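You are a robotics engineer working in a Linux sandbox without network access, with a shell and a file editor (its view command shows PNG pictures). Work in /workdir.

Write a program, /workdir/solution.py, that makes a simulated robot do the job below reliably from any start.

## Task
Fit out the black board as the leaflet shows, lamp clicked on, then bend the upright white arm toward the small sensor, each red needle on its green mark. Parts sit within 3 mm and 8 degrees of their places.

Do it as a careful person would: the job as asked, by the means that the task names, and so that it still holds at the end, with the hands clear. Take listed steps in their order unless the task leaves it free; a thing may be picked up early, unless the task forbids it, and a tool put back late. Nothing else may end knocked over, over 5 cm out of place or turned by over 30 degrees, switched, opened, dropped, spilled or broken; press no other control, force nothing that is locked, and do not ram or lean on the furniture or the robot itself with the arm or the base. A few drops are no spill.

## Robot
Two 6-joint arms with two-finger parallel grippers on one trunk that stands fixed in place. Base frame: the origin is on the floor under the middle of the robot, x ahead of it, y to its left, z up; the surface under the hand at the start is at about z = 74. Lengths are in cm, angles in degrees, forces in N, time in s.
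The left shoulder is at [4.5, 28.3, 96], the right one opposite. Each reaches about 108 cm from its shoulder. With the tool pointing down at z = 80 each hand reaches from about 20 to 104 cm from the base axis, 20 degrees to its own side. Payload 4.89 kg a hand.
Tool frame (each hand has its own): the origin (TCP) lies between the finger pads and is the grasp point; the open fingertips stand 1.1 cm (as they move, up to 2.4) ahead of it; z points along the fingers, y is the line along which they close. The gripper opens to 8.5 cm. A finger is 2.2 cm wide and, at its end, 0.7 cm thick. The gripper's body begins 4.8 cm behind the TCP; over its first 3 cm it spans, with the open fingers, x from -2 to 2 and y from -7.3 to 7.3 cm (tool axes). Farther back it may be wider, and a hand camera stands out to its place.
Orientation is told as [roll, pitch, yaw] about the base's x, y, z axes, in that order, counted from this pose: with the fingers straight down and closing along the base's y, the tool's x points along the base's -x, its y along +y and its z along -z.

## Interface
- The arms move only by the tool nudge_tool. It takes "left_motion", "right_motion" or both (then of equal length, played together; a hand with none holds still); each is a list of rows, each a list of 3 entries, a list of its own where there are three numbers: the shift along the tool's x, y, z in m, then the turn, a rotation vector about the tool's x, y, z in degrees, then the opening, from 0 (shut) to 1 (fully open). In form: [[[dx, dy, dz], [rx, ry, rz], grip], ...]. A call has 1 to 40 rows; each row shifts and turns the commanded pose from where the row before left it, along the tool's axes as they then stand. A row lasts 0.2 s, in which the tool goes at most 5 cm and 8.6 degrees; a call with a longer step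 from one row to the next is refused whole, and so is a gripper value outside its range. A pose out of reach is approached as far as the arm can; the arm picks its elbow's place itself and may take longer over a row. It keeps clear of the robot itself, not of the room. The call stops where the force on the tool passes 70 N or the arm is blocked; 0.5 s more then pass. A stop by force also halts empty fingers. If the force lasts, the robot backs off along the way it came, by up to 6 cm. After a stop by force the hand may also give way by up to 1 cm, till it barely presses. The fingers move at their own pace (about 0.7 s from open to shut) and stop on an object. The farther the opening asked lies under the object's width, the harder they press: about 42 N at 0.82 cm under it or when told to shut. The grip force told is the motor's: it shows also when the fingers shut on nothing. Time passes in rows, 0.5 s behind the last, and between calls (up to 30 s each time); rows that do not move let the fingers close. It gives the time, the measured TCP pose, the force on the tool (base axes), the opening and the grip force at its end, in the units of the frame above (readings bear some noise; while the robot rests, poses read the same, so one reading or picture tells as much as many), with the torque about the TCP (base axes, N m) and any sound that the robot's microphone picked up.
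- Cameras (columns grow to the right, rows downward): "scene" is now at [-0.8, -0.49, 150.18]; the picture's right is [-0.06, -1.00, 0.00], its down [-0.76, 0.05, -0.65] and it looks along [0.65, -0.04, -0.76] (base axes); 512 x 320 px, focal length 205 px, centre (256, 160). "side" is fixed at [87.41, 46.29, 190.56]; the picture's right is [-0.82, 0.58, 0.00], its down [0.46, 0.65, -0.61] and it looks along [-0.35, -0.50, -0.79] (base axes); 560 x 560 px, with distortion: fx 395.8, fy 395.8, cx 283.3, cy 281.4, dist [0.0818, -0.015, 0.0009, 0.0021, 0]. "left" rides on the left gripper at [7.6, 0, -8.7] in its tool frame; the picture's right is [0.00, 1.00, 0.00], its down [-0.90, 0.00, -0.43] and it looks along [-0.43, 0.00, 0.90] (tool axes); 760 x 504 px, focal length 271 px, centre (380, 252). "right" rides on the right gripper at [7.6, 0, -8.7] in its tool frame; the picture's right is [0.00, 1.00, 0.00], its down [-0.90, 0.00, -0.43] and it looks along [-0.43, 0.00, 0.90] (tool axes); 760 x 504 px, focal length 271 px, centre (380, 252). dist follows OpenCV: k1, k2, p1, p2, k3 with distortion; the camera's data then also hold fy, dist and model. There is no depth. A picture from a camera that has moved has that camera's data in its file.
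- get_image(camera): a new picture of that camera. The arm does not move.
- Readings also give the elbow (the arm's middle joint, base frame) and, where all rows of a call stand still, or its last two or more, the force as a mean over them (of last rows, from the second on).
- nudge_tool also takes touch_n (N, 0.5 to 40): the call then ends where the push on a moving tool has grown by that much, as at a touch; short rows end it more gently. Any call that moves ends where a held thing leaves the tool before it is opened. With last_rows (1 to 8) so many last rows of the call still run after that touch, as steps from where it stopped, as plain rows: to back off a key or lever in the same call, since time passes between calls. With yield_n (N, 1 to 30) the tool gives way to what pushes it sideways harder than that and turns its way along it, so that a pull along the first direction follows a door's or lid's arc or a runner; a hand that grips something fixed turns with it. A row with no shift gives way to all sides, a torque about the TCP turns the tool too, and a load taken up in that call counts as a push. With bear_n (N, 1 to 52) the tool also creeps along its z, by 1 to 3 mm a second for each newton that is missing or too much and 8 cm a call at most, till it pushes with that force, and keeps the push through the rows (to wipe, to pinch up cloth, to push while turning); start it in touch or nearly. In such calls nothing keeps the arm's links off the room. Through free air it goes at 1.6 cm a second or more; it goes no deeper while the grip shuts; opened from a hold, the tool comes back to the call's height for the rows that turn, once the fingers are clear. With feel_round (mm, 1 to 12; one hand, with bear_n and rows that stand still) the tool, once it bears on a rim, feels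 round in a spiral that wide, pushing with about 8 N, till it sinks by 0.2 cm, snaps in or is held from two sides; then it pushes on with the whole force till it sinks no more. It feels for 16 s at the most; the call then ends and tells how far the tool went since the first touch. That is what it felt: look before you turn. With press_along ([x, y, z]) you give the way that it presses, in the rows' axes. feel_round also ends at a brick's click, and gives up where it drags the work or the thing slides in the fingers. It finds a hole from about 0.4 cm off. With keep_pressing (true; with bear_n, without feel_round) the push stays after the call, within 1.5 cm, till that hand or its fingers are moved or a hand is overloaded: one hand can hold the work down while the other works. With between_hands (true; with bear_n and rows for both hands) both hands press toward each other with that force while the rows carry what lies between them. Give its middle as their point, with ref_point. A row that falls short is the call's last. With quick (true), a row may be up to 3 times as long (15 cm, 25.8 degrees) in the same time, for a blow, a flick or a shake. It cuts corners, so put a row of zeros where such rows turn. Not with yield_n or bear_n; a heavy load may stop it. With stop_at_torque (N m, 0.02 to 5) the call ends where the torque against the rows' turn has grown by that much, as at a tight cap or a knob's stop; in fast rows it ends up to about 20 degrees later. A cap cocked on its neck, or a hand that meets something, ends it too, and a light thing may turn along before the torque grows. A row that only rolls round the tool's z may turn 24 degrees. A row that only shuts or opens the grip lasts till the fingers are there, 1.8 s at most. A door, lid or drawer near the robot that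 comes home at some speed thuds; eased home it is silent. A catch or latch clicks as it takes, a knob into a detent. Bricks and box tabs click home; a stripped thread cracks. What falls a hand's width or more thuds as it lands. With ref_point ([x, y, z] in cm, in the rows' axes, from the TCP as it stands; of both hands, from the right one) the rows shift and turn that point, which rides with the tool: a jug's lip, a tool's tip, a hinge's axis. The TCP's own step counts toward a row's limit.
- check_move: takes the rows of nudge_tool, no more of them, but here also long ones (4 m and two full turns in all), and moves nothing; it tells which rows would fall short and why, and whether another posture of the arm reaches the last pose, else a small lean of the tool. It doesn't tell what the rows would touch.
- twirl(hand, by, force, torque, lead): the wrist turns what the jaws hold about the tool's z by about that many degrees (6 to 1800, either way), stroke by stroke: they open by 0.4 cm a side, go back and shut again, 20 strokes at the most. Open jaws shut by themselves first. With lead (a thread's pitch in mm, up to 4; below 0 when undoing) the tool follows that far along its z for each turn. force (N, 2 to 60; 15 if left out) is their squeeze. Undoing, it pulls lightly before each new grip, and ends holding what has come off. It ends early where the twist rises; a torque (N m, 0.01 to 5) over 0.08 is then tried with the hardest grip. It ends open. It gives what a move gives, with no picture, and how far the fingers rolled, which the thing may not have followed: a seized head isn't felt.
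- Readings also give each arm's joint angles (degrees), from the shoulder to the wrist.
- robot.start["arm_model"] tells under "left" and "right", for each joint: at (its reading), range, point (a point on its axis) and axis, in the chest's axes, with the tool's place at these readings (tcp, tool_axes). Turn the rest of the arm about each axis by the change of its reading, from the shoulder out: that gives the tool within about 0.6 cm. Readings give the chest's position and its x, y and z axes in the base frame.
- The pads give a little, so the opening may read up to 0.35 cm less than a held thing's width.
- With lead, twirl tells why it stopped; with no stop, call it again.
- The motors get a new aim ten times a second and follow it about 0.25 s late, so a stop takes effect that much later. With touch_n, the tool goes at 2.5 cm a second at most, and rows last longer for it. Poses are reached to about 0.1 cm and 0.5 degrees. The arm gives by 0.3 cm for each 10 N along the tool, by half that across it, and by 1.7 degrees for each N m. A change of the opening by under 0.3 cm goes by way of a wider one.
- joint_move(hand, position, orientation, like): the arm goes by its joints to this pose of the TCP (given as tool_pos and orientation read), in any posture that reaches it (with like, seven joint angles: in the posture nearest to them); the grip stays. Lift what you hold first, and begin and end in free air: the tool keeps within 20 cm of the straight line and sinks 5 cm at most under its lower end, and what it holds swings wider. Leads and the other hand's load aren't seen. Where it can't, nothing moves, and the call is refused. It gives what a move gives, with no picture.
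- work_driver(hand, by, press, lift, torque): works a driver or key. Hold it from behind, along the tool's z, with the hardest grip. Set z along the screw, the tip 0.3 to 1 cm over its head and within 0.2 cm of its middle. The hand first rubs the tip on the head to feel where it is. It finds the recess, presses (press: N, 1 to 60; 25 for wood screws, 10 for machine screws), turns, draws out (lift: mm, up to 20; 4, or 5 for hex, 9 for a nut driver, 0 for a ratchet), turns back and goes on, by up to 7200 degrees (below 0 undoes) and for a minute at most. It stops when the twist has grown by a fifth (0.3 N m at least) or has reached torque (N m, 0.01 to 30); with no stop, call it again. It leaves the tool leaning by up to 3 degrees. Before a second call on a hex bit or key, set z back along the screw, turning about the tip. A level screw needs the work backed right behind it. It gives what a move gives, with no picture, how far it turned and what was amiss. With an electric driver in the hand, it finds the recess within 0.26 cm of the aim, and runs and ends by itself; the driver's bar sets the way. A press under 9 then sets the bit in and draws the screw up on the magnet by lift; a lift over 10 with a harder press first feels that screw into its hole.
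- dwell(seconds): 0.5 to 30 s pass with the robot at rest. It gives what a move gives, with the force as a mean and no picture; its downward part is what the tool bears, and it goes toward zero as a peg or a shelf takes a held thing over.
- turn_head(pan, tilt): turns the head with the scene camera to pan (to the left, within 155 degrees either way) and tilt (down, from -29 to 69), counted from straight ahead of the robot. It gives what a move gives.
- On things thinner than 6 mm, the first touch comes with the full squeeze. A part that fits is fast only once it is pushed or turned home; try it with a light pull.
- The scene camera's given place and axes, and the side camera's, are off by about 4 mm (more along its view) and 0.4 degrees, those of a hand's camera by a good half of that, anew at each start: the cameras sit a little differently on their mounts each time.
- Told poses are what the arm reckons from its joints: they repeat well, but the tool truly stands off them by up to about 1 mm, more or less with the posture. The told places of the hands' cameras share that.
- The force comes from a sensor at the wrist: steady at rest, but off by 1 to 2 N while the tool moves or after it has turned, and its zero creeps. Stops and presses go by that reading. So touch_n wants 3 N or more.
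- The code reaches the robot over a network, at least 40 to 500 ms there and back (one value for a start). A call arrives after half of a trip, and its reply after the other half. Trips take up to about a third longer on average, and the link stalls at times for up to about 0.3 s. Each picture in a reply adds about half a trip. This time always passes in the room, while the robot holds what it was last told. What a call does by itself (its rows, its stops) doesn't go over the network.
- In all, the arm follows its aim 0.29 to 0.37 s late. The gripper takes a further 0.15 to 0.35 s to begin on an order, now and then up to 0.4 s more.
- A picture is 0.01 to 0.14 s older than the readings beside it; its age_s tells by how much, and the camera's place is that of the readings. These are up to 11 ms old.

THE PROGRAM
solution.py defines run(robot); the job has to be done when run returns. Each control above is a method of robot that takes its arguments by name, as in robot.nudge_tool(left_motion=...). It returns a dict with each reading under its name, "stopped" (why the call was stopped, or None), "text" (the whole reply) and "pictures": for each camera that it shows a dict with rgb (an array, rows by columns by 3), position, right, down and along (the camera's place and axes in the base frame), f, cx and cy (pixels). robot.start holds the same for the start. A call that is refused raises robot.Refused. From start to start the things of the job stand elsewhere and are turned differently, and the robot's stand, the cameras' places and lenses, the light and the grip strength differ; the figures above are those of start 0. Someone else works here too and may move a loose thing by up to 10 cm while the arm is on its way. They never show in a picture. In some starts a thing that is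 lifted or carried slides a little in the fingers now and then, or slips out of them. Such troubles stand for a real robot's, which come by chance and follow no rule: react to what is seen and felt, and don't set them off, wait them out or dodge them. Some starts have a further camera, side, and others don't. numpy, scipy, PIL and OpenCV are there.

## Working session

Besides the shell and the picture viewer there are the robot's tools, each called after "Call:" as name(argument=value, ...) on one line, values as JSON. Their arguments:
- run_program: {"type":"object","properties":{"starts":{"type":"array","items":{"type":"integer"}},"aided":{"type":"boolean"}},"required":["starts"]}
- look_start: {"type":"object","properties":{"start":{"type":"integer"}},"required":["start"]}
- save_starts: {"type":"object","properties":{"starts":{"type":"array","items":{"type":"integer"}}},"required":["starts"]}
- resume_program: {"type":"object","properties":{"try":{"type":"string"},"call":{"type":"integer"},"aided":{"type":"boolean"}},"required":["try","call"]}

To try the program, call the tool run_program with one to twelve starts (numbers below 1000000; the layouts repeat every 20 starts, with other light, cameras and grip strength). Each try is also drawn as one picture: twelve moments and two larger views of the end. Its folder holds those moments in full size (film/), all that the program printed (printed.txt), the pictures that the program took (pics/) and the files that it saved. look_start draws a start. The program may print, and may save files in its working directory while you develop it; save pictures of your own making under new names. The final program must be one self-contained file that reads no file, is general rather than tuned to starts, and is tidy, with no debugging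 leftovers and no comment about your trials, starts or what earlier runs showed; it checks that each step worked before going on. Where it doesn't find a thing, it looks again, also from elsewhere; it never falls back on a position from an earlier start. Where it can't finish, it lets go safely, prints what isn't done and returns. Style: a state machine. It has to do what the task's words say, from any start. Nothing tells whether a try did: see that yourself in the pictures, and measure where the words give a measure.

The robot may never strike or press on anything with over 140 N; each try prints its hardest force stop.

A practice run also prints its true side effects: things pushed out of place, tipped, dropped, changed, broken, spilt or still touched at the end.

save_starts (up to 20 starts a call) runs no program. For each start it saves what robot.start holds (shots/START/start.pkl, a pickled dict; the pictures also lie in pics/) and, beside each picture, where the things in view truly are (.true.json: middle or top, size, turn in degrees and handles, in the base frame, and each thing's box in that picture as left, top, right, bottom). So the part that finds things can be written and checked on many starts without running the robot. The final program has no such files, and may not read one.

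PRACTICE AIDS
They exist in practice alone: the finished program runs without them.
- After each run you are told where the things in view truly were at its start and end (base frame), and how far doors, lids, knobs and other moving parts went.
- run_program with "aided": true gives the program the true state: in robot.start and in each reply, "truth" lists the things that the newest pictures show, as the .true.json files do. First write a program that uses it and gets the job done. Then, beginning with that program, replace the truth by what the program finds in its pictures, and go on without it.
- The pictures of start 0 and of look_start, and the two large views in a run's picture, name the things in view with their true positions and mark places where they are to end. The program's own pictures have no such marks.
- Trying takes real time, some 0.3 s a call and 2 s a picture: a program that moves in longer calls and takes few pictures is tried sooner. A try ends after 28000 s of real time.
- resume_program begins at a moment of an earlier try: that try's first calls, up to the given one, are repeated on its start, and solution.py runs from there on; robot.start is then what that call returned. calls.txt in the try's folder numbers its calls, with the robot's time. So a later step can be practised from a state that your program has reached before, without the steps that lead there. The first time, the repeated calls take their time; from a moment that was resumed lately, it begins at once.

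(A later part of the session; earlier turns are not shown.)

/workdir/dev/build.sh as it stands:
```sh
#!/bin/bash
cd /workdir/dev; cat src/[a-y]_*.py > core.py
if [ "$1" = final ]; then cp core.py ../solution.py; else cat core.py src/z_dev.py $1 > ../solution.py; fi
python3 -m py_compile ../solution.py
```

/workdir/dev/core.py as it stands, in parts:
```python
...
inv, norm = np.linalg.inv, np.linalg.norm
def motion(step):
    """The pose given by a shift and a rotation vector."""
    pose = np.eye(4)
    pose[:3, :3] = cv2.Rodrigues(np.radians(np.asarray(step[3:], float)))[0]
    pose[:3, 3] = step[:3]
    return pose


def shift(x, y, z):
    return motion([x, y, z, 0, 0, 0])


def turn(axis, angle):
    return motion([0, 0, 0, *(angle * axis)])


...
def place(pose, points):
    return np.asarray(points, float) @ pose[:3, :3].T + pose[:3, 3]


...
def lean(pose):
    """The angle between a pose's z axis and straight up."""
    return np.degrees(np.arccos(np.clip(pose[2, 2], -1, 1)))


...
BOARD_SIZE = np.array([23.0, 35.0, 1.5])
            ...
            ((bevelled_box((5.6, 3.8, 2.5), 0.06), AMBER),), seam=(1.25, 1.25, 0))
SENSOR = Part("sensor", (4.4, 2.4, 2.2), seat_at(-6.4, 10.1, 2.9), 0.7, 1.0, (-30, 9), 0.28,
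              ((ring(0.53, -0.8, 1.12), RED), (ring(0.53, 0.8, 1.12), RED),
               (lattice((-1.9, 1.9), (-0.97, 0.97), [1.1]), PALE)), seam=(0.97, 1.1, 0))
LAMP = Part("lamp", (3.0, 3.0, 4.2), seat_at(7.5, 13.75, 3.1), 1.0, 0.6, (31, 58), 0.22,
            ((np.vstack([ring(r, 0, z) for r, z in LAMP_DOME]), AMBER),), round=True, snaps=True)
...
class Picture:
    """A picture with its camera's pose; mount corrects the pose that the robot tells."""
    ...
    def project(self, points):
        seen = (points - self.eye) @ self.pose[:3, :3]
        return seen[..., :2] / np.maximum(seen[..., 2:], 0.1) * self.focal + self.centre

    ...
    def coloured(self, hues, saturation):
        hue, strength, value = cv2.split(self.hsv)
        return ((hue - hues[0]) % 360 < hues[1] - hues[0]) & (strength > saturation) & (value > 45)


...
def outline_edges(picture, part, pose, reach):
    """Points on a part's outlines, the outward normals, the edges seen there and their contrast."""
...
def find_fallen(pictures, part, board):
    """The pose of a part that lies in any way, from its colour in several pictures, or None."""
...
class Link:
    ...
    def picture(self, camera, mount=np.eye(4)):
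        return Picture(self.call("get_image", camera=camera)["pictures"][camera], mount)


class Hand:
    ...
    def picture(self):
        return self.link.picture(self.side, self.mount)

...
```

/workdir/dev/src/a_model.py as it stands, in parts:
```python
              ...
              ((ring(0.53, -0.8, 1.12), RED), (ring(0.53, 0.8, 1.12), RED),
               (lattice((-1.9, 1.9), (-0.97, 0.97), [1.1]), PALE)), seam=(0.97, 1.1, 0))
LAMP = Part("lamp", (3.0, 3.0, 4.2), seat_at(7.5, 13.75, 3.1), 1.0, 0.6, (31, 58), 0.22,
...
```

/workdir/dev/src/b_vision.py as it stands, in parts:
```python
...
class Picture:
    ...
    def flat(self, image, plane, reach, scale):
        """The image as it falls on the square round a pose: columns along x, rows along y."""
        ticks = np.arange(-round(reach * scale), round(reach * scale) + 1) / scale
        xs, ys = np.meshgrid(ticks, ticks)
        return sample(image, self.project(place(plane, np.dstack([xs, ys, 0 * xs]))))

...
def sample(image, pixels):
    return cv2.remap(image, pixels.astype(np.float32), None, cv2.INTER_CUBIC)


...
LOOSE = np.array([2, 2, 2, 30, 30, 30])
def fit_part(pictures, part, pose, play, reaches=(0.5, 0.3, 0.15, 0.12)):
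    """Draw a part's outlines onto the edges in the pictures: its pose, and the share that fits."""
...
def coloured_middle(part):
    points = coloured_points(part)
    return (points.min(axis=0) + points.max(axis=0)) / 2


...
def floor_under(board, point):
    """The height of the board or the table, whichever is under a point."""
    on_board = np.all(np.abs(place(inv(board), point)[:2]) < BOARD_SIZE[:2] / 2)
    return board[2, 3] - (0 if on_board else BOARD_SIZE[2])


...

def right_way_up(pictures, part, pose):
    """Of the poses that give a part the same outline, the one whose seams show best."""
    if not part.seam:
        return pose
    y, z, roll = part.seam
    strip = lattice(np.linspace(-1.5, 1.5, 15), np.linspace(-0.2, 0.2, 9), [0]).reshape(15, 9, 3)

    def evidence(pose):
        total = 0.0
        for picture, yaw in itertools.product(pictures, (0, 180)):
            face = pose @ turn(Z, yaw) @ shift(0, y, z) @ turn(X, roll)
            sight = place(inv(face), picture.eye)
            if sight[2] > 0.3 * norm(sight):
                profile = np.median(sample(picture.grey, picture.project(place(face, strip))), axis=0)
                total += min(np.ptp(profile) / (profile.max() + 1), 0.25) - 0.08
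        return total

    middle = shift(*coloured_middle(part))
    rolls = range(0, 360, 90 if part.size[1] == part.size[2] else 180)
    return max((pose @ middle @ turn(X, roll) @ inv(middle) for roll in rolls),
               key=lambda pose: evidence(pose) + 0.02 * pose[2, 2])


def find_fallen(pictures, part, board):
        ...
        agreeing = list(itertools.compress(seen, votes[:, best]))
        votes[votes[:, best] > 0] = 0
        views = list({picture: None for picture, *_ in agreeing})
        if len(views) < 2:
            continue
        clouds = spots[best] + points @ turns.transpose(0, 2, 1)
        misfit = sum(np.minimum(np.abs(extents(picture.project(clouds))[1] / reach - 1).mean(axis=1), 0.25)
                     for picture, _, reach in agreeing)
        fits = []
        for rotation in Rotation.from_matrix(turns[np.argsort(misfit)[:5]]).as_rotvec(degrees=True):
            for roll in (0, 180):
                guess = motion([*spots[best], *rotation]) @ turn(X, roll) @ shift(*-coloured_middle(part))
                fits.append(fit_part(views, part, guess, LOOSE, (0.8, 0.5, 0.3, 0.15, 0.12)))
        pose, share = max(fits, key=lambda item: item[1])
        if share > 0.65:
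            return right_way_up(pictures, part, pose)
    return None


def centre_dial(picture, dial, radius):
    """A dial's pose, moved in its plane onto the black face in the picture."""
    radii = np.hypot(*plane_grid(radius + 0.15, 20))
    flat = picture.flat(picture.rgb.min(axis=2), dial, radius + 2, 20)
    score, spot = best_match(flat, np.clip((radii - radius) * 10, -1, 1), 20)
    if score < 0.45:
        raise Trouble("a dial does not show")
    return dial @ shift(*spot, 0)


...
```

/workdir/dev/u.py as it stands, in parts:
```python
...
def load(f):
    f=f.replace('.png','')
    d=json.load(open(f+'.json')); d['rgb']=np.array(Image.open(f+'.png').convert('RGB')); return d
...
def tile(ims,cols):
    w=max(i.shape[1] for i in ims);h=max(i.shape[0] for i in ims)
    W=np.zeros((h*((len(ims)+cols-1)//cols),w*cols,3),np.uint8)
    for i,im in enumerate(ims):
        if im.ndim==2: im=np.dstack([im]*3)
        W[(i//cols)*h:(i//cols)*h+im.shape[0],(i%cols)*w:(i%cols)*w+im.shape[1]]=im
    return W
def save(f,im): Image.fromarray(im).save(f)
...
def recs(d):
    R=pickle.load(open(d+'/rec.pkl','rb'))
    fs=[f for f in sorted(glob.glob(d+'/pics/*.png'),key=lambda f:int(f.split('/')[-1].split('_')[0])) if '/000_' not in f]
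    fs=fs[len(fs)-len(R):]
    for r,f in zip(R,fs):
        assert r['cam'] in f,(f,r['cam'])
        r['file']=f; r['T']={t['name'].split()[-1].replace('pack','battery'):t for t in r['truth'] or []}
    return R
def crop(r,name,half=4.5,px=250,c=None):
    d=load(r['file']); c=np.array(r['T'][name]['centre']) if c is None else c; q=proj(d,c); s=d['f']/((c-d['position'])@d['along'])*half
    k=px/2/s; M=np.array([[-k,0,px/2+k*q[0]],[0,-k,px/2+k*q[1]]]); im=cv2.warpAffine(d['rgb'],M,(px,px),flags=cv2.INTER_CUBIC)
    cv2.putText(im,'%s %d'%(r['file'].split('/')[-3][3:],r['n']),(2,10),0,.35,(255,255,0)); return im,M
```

View /tmp/b.png

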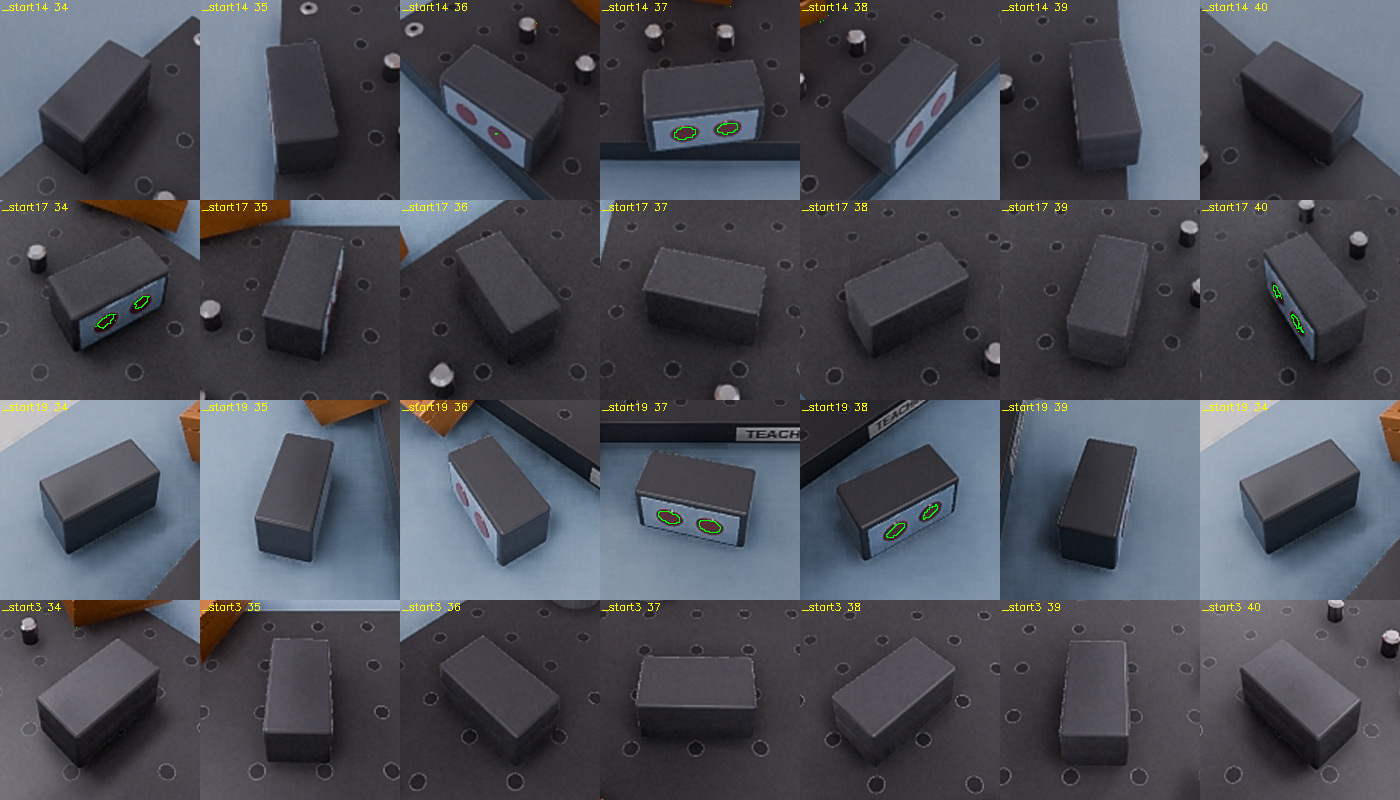

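```bash
cd /workdir/dev && cat > t8.py <<'E'
import core
from core import *
import u,glob
ims=[]; last=[]
f=core.fit_part
def g(*a,**k):
    r=f(*a,**k); last.append((len(a[0]),r[1],r[0])); return r
core.fit_part=g
for s in (14,5,18):
    R=[r for r in u.recs('../runs/009_start%d'%s) if r['state']=='study' and r['part']=='lamp']
    pics=[Picture(u.load(r['file']),r['mount']) for r in R]; last.clear()
    find_fallen(pics,LAMP,R[0]['board']); print([(n,round(s,2),round(lean(p))) for n,s,p in last[:10]]); pose=max(last,key=lambda x:x[:2])[2]
    for r,p in list(zip(R,pics))[:6]:
        im,M=u.crop(r,'lamp',3.2,220)
        m=cv2.warpAffine(p.coloured(LAMP.hues,LAMP.saturation).astype(np.uint8),M,(220,220)); im[(m-cv2.erode(m,None))>0]=(0,255,0); 
        sp,n,e,c=outline_edges(p,LAMP,pose,3)
        for q in p.project(place(pose,sp))@M[:,:2].T+M[:,2]: cv2.circle(im,tuple(q.round().astype(int)),1,(255,0,255),-1)
        ims.append(im)
u.save('/tmp/b.png',u.tile(ims,6))
E
python3 t8.py
```

```text
[(6, np.float64(0.33), 32), (6, np.float64(0.55), 120), (6, np.float64(0.31), 27), (6, np.float64(0.52), 129), (6, np.float64(0.32), 32), (6, np.float64(0.6), 115), (6, np.float64(0.34), 28), (6, np.float64(0.51), 134), (6, np.float64(0.29), 26), (6, np.float64(0.54), 131)]
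[(6, np.float64(0.3), 33), (6, np.float64(0.63), 113), (6, np.float64(0.31), 30), (6, np.float64(0.55), 121), (6, np.float64(0.32), 25), (6, np.float64(0.5), 130), (6, np.float64(0.31), 30), (6, np.float64(0.45), 137), (6, np.float64(0.29), 33), (6, np.float64(0.62), 115)]
[(7, np.float64(0.39), 46), (7, np.float64(0.65), 111), (7, np.float64(0.37), 49), (7, np.float64(0.67), 107), (7, np.float64(0.36), 47), (7, np.float64(0.56), 116), (7, np.float64(0.39), 51), (7, np.float64(0.74), 104), (7, np.float64(0.41), 45), (7, np.float64(0.62), 113)]
```

View /tmp/b.png

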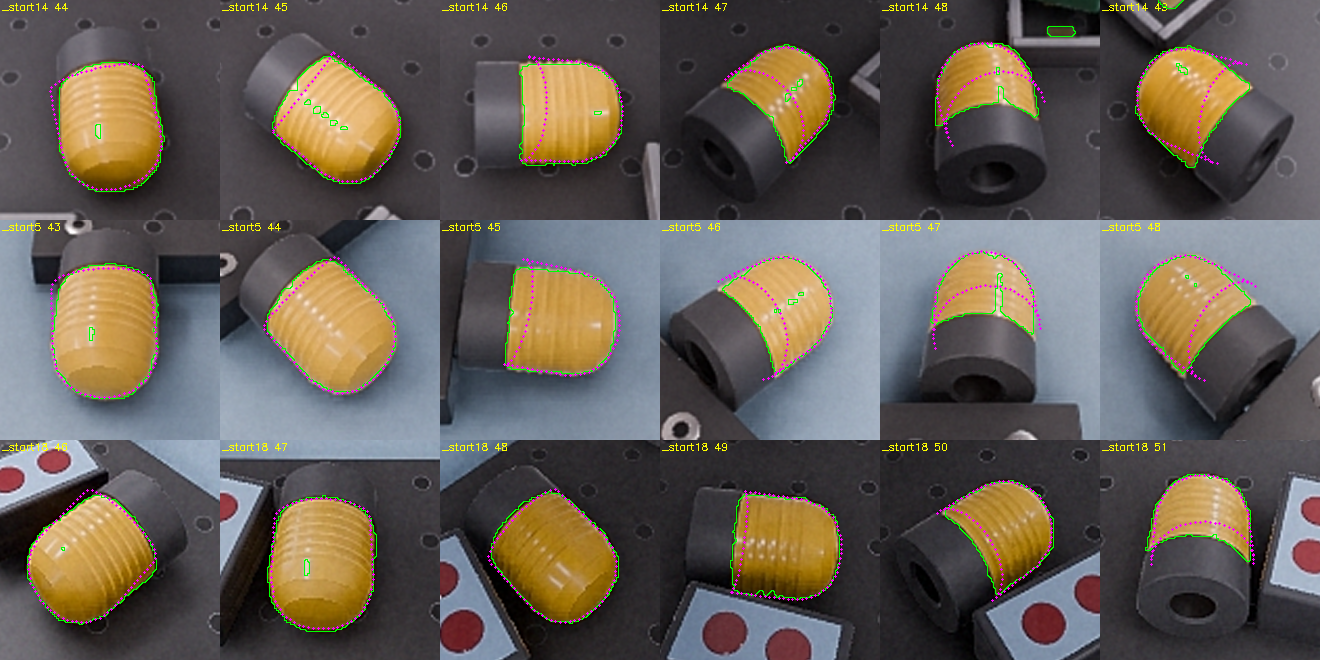

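```bash
cd /workdir/dev && python3 - <<'E'
s=open('src/b_vision.py').read()
a=s.index("        fits = []\n        for rotation in"); b=s.index("def centre_dial(")
s=s[:a]+'''        likely = turns[np.argsort(misfit)[np.arange(7) ** 3]]
        guesses = [motion([*spots[best], *rotation]) @ turn(X, roll) @ shift(*-coloured_middle(part))
                   for rotation in Rotation.from_matrix(likely).as_rotvec(degrees=True) for roll in (0, 180)]
        for keep in (3, 1, 1):
            fits = sorted((fit_part(views, part, guess, LOOSE, (0.8, 0.6, 0.3, 0.12)) for guess in guesses),
                          key=lambda item: -item[1])
            guesses = [pose for pose, _ in fits[:keep]]
        if fits[0][1] > 0.65:
            return right_way_up(pictures, part, guesses[0], coloured_middle(part))
    return None


def find_dark_box(pictures, part, board, spot):
    """The pose of a dark part that lies flat near a spot, from its upper face's edges, or None."""
    scale, reach, height = 8, 14, np.mean(part.size[1:])
    half_length, half_width = round(part.size[0] * scale / 2), round(height * scale / 2)
    found = []
    for floor, yaw in itertools.product((board[2, 3], board[2, 3] - BOARD_SIZE[2]), range(0, 180, 5)):
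        plane = shift(*spot[:2], floor + height) @ turn(Z, yaw)
        flats = np.array([picture.flat(picture.hsv, plane, reach, scale)[..., 2] for picture in pictures])
        slopes = np.abs(np.gradient(np.log(np.maximum(flats, 20)), axis=(1, 2)))
        lengthwise = np.subtract(*np.minimum(slopes / 0.05, 1).mean(axis=1))
        sides, ends = cv2.blur(lengthwise, (2 * half_length - 3, 1)), cv2.blur(-lengthwise, (1, 2 * half_width - 3))
        score = np.min([np.roll(sides, way * half_width, 0) for way in (-1, 1)]
                       + [np.roll(ends, way * half_length, 1) for way in (-1, 1)], axis=0)
        row, column = np.unravel_index(score.argmax(), score.shape)
        pose = plane @ shift(column / scale - reach, row / scale - reach, -height / 2)
        colour = np.median([sample(picture.hsv, picture.project(pose[None, None, :3, 3])) for picture in pictures], axis=0)
        if floor_under(board, pose[:3, 3]) == floor and colour[0, 0, 1] < 0.3:
            found.append((score.max(), pose))
    score, pose = max(found, key=lambda item: item[0], default=(0, None))
    return score, pose


'''+s[b:]
s=s.replace('''def right_way_up(pictures, part, pose):
    """Of the poses that give a part the same outline, the one whose seams show best."""''','''def right_way_up(pictures, part, pose, pivot=(0, 0, 0)):
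    """The pose, rolled about the pivot so that the outline stays and the seams show best."""''')
s=s.replace('''    middle = shift(*coloured_middle(part))
    rolls = range(0, 360, 90 if part.size[1] == part.size[2] else 180)
    return max((pose @ middle @ turn(X, roll) @ inv(middle) for roll in rolls),''','''    rolls = range(0, 360, 90 if abs(part.size[1] - part.size[2]) < 0.5 and not any(pivot) else 180)
    return max((pose @ shift(*pivot) @ turn(X, roll) @ inv(shift(*pivot)) for roll in rolls),''')
open('src/b_vision.py','w').write(s)
E
sed -i 's/(-30, 9), 0.28/(-35, 9), 0.2/' src/a_model.py
./build.sh; python3 t7.py | tail -20; cat > t9.py <<'E'
from core import *
import u,glob,time
np.set_printoptions(suppress=True,precision=2,linewidth=200)
for name in ('sensor','nest','battery'):
  for d in sorted(glob.glob('../runs/009_start*')):
    R=[r for r in u.recs(d) if r['state']=='study' and r['part']==name]
    pics=[Picture(u.load(r['file']),r['mount']) for r in R]; t=time.time(); T=R[3]['T'][name]; S=R[3]['T'].get('sensor',dict(centre=[0,0,0],tilt=-1))
    sc,pose=find_dark_box(pics,SENSOR,R[0]['board'],np.array(T['centre'])+[3,2,0])
    print(name,d[-7:],'%.2f'%sc,None if pose is None else (pose[:3,3]-S['centre'],round(lean(right_way_up(pics,SENSOR,pose)))),S['tilt'],'%.1fs'%(time.time()-t))
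E
python3 t9.py
```

```text
sensor start14 (array([-0.07, -0.08, -0.  ]), 89) 90 (np.float64(1.0), 2) 0.4s drift 0.0
sensor start15 None 180 0 0.0s drift 0.0
sensor start16 (array([-0.04,  0.21,  0.17]), 0) 0 (np.float64(1.0), 7) 1.2s drift 0.0
sensor start17 (array([-0.06,  0.07,  0.15]), 89) 90 (np.float64(1.0), 2) 0.4s drift 0.0
sensor start18 (array([ 0.08, -0.04,  0.21]), 0) 0 (np.float64(1.0), 7) 1.1s drift 0.0
sensor start19 (array([-0.09,  0.12,  0.  ]), 90) 90 (np.float64(1.0), 2) 0.4s drift 0.0
sensor _start3 None 180 0 0.0s drift 0.0
sensor _start4 (array([0.14, 0.14, 0.15]), 0) 0 (np.float64(1.0), 7) 1.1s drift 0.0
sensor _start5 (array([0.02, 0.08, 0.14]), 1) 0 (np.float64(1.0), 7) 1.2s drift 0.0
sensor _start8 (array([-0.08, -0.01,  0.08]), 0) 0 (np.float64(1.0), 7) 1.5s drift 0.0
lamp start14 (array([ 0.05, -0.1 , -0.04]), 94) 93 (np.float64(0.95), 6) 0.7s drift 0.0
lamp start15 (array([-0.04, -0.07,  0.29]), 0) 0 (np.float64(0.98), 7) 0.9s drift 0.0
lamp start16 (array([-0.1 ,  0.13,  0.13]), 96) 93 (np.float64(0.94), 6) 0.7s drift 0.0
lamp start17 (array([0.04, 0.01, 0.2 ]), 1) 0 (np.float64(0.96), 6) 0.7s drift 0.0
lamp start18 (array([ 0.05, -0.2 ,  0.22]), 94) 93 (np.float64(0.93), 7) 0.8s drift 0.0
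lamp start19 (array([-0.08,  0.1 ,  0.07]), 1) 0 (np.float64(0.99), 7) 0.8s drift 0.0
lamp _start3 (array([0.08, 0.07, 0.23]), 0) 0 (np.float64(0.98), 7) 0.8s drift 0.0
lamp _start4 (array([0.03, 0.01, 0.12]), 115) 113 (np.float64(0.87), 7) 0.9s drift 0.0
lamp _start5 (array([0.05, 0.02, 0.1 ]), 95) 93 (np.float64(0.95), 6) 0.8s drift 0.0
lamp _start8 (array([-0.09, -0.13,  0.11]), 93) 93 (np.float64(0.86), 7) 0.9s drift 0.0
sensor start14 0.44 (array([-0.21,  0.04, -0.02]), 0) 90 1.7s
sensor start15 0.41 (array([-0.01, -0.04,  0.22]), 0) 180 1.6s
sensor start16 0.49 (array([-0.01,  0.23,  0.19]), 0) 0 1.7s
sensor start17 0.42 (array([0.06, 0.2 , 0.03]), 0) 90 1.8s
sensor start18 0.31 (array([-0.13, -0.01,  0.21]), 0) 0 1.7s
sensor start19 0.51 (array([-0.09,  0.11, -0.2 ]), 0) 90 1.6s
sensor _start3 0.35 (array([-0.04,  0.26,  0.14]), 0) 180 1.8s
sensor _start4 0.30 (array([-0.01,  0.18,  0.22]), 0) 0 1.7s
sensor _start5 0.35 (array([0.06, 0.09, 0.15]), 0) 0 1.6s
sensor _start8 0.65 (array([-0.25,  0.02,  0.08]), 0) 0 1.6s
nest start14 0.08 (array([22.54,  3.43,  1.58]), 0) 0 1.6s
nest start15 0.41 (array([-0.  , -0.08,  0.22]), 0) 0 1.6s
nest start16 0.36 (array([0.12, 0.32, 0.19]), 0) 0 1.7s
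nest start17 0.08 (array([ -5.16, -17.88,   1.63]), 0) 0 1.6s
nest start18 0.14 (array([ 0.06, -0.45,  0.21]), 0) 0 1.6s
nest start19 0.27 (array([-0.08,  0.24,  0.12]), 90) 0 1.7s
nest _start3 0.41 (array([-0.14,  0.15,  0.14]), 0) 0 1.8s
nest _start4 0.12 (array([0.19, 0.01, 0.22]), 90) 0 1.6s
nest _start5 0.08 (array([ 21.51, -21.96,   1.65]), 0) 0 1.6s
nest _start8 0.15 (array([-0.  , -0.22,  0.08]), 0) 0 1.6s
battery start14 0.08 (array([  7.79, -23.31,   1.47]), 0) 0 1.6s
battery start15 0.10 (array([ 12.62, -36.37,   1.56]), 0) 0 1.8s
battery start16 0.11 (array([  9.8 , -26.2 ,   1.54]), 0) 0 1.5s
battery start17 0.14 (array([-17.9 , -41.45,   1.64]), 0) 0 1.8s
battery start18 0.16 (array([-12.85, -31.77,   1.71]), 0) 0 1.8s
battery start19 0.34 (array([-0.05,  0.1 , -0.1 ]), 0) 0 1.8s
battery _start3 0.15 (array([-13.9 , -27.4 ,   1.53]), 0) 0 1.8s
battery _start4 0.08 (array([ 21.5 , -34.18,   1.52]), 0) 0 1.5s
battery _start5 0.16 (array([  7.45, -42.67,   1.65]), 0) 0 1.5s
battery _start8 0.08 (array([  5.03, -32.41,   1.65]), 0) 0 1.7s
```

```bash
cd /workdir/dev && sed -i 's/seam=(0.97, 1.1, 0)/seam=(0.4, 1.1, 0)/' src/a_model.py && sed -i 's/profile = np.median(sample(picture.grey, picture.project(place(face, strip))), axis=0)/profile = sample(picture.grey, picture.project(place(face, strip))).mean(axis=0)/' src/b_vision.py && ./build.sh && python3 t9.py | head -10 && python3 t7.py | awk '{print $1,$2,$0}' | sed -E 's/.*\]\), ([0-9]+)\) ([0-9]+).*/\1:\2/' | tr '\n' ' '
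```

```text
sensor start14 0.44 (array([-0.21,  0.04, -0.02]), 90) 90 1.7s
sensor start15 0.41 (array([-0.01, -0.04,  0.22]), 90) 180 1.8s
sensor start16 0.49 (array([-0.01,  0.23,  0.19]), 0) 0 1.7s
sensor start17 0.42 (array([0.06, 0.2 , 0.03]), 90) 90 1.7s
sensor start18 0.31 (array([-0.13, -0.01,  0.21]), 0) 0 1.8s
sensor start19 0.51 (array([-0.09,  0.11, -0.2 ]), 90) 90 1.6s
sensor _start3 0.35 (array([-0.04,  0.26,  0.14]), 90) 180 1.8s
sensor _start4 0.30 (array([-0.01,  0.18,  0.22]), 0) 0 1.9s
sensor _start5 0.35 (array([0.06, 0.09, 0.15]), 0) 0 1.8s
sensor _start8 0.65 (array([-0.25,  0.02,  0.08]), 0) 0 1.8s
0:0 1:0 34:33 1:0 20:20 1:0 1:0 1:0 91:90 1:0 90:90 0:0 16:17 21:21 38:38 28:28 0:0 0:0 31:32 24:24 89:90 sensor start15 sensor start15 None 180 0 0.0s drift 0.0 0:0 89:90 0:0 90:90 sensor _start3 sensor _start3 None 180 0 0.0s drift 0.0 0:0 1:0 0:0 94:93 0:0 96:93 1:0 94:93 1:0 0:0 115:113 95:93 93:93 
```

```bash
cd /workdir/dev && sed -i 's|total += min(np.ptp(profile) / (profile.max() + 1), 0.25) - 0.08|total += min(np.ptp(profile), 25) - 10|; s|evidence(pose) + 0.02 \* pose\[2, 2\]|evidence(pose) + 0.1 * pose[2, 2]|' src/b_vision.py && ./build.sh && python3 t9.py | head -10 | sed -E 's/.*\]\), ([0-9]+)\) ([0-9]+).*/\1:\2/' | tr '\n' ' ' && sed -i 's/^    rolls = range(0, 360, 90 if/    import builtins; builtins.EV=evidence\n&/' core.py && sed -e "s/,max(last,default=0).*/,None if pose is None or name=='lamp' else [round(EV(pose@turn(X,a))) for a in (0,90,180,270)])/" t7.py > /tmp/t7b.py && PYTHONPATH=. python3 /tmp/t7b.py | head -30 | sed -E 's/.*\]\), ([0-9]+)\) ([0-9]+)/\1:\2/' | tr '\n' ' '; ./build.sh
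```

```text
90:90 180:180 0:0 90:90 0:0 90:90 180:180 0:0 0:0 0:0 Traceback (most recent call last):
  File "/tmp/t7b.py", line 1, in <module>
    import core
  File "/workdir/dev/core.py", line 10, in <module>
    import cv2
ModuleNotFoundError: No module named 'cv2'
```

```bash
cd /workdir/dev && sed -i 's/^    rolls = range(0, 360, 90 if/    import builtins; builtins.EV=evidence\n&/' core.py && cp /tmp/t7b.py t7b.py && python3 t7b.py | head -30 | sed -E 's/.*\]\), ([0-9]+)\) ([0-9]+)/\1:\2/' | tr '\n' ' '; ./build.sh
```

```text
0:0 [30, -53, -18, -54] 1:0 [30, -55, -16, -55] 34:33 [60, -54, -36, -55] 1:0 [45, -50, -25, -55] 20:20 [60, -60, -29, -55] 1:0 [30, -59, -14, -55] 1:0 [45, -54, -22, -59] 1:0 [30, -51, -15, -49] 91:90 [90, -6, -52, -18] 1:0 [30, -52, -14, -56] 90:90 [6, 30, -27, 0] 0:0 [207, 15, 0, 17] 16:17 [208, 19, 0, 25] 21:21 [210, 29, 0, 0] 38:38 [150, 0, 0, 52] 28:28 [194, 43, 0, 0] 0:0 [210, 23, 0, 8] 0:0 [210, 25, 0, 42] 31:32 [210, 0, 0, 39] 24:24 [205, 27, 0, 0] 89:90 [60, -121, -17, 0] sensor start15 None 180 None 0:0 [210, -21, 0, -28] 89:90 [23, 0, -29, -118] 0:0 [210, -22, 0, -12] 90:90 [45, 0, -13, -94] sensor _start3 None 180 None 0:0 [210, -26, 0, -35] 1:0 [210, -28, 0, -34] 0:0 [210, -14, 0, -31] 
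```

```bash
cd /workdir/dev && cat > ins.py <<'E'
import sys,re,numpy as np
np.set_printoptions(suppress=True,precision=2)
from collections import defaultdict
out=defaultdict(list)
for d in sys.argv[1:]:
    L=open(d+'/log.txt').read().split('\n')
    for i,l in enumerate(L):
        if l.startswith('INSERT'):
            def pos(l): 
                m=re.findall(r'\[([^\]]*)\]',l); return np.array(eval(m[0])),np.array(eval(m[1]))
            a,o=pos(L[i+1])
            if 'feel_round' in L[i+2]:
                b,_=pos(L[i+2]); t=np.radians(o[2]); v=b-a; out[l.split()[1]].append('%s:%s'%(d.split('start')[-1],np.array([v[0]*np.cos(t)+v[1]*np.sin(t),-v[0]*np.sin(t)+v[1]*np.cos(t),v[2]])))
            else: out[l.split()[1]].append('ok')
for k in out: print(k,*out[k])
E
python3 ins.py ../runs/007* ../runs/008_start{2,3,4,5,7,8,10,11,12}; grep -h -A2 "^CHECK_PART nest" ../runs/008_start{2,3,4,5,7,8,10,11,12}/log.txt | grep fit_ | cut -c1-90;  grep -h -m1 "calibrate_camera" ../runs/008_start{2,3,4,5,7,8,10,11,12}/log.txt
```

```text
battery ok 13:[-0.02 -0.08 -1.21] ok 3:[ 0.03 -0.01 -1.2 ] 4:[-0.06  0.11 -1.2 ] 5:[ 0.12 -0.05 -1.2 ] 7:[-0.06 -0.   -1.17] ok ok 11:[ 0.01 -0.13 -1.23] 12:[-0.16  0.01 -1.2 ]
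nest ok 13:[ 0.03 -0.02 -0.97] ok ok ok ok ok ok ok ok ok
sensor 0:[ 0.1   0.12 -0.68] ok 2:[ 0.13  0.   -0.7 ] ok ok ok 7:[ 0.11  0.04 -0.69] 8:[ 0.04  0.01 -0.71] 10:[ 0.06  0.02 -0.7 ] ok ok
lamp ok ok ok ok ok ok ok ok ok ok ok
      fit_part nest [52.06 16.87 76.82] yaw 89.7 lean 0.0 share 1.00
      fit_part nest [62.18  6.91 76.81] yaw 89.9 lean 0.1 share 1.00
      fit_part nest [52.2  21.97 76.93] yaw 89.6 lean 0.1 share 1.00
      fit_part nest [52.11 11.97 76.81] yaw 90.1 lean 0.2 share 1.00
      fit_part nest [52.08 16.92 76.8 ] yaw 90.0 lean 0.1 share 1.00
      fit_part nest [52.04  6.84 76.85] yaw 90.1 lean 0.1 share 1.00
      fit_part nest [67.13 11.85 76.84] yaw 90.3 lean 0.1 share 1.00
      fit_part nest [57.22 16.8  76.89] yaw 90.0 lean 0.1 share 1.00
      fit_part nest [52.23 16.74 76.81] yaw 89.8 lean 0.1 share 1.00
      calibrate_camera [ 0.02 -0.11 -0.35 -0.06 -0.24  0.29] [58.41  6.71 75.56] yaw -0.4 lean 0.0
      calibrate_camera [-0.1  -0.08  0.05 -0.16 -0.02  0.13] [68.59 -3.27 75.57] yaw -0.0 lean 0.0
      calibrate_camera [ 0.01  0.13  0.36  0.02 -0.13 -0.01] [58.59 11.81 75.68] yaw -0.3 lean 0.0
      calibrate_camera [-0.26 -0.29  0.39  0.13  0.29 -0.01] [58.54  1.82 75.57] yaw 0.2 lean 0.0
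      calibrate_camera [-0.13 -0.16 -0.    0.05 -0.05 -0.11] [58.44  6.83 75.54] yaw 0.1 lean 0.0
      calibrate_camera [-0.33 -0.02  0.27  0.07  0.01  0.28] [58.44 -3.31 75.61] yaw 0.0 lean 0.0
      calibrate_camera [-0.03 -0.13 -0.29 -0.16 -0.02  0.05] [73.53  1.76 75.62] yaw -0.2 lean 0.0
      calibrate_camera [ 0.09 -0.01  0.29 -0.01  0.02 -0.16] [63.57  6.67 75.65] yaw -0.1 lean 0.0
      calibrate_camera [-0.01  0.22 -0.22  0.03  0.01 -0.06] [58.6   6.58 75.57] yaw -0.0 lean 0.0
```

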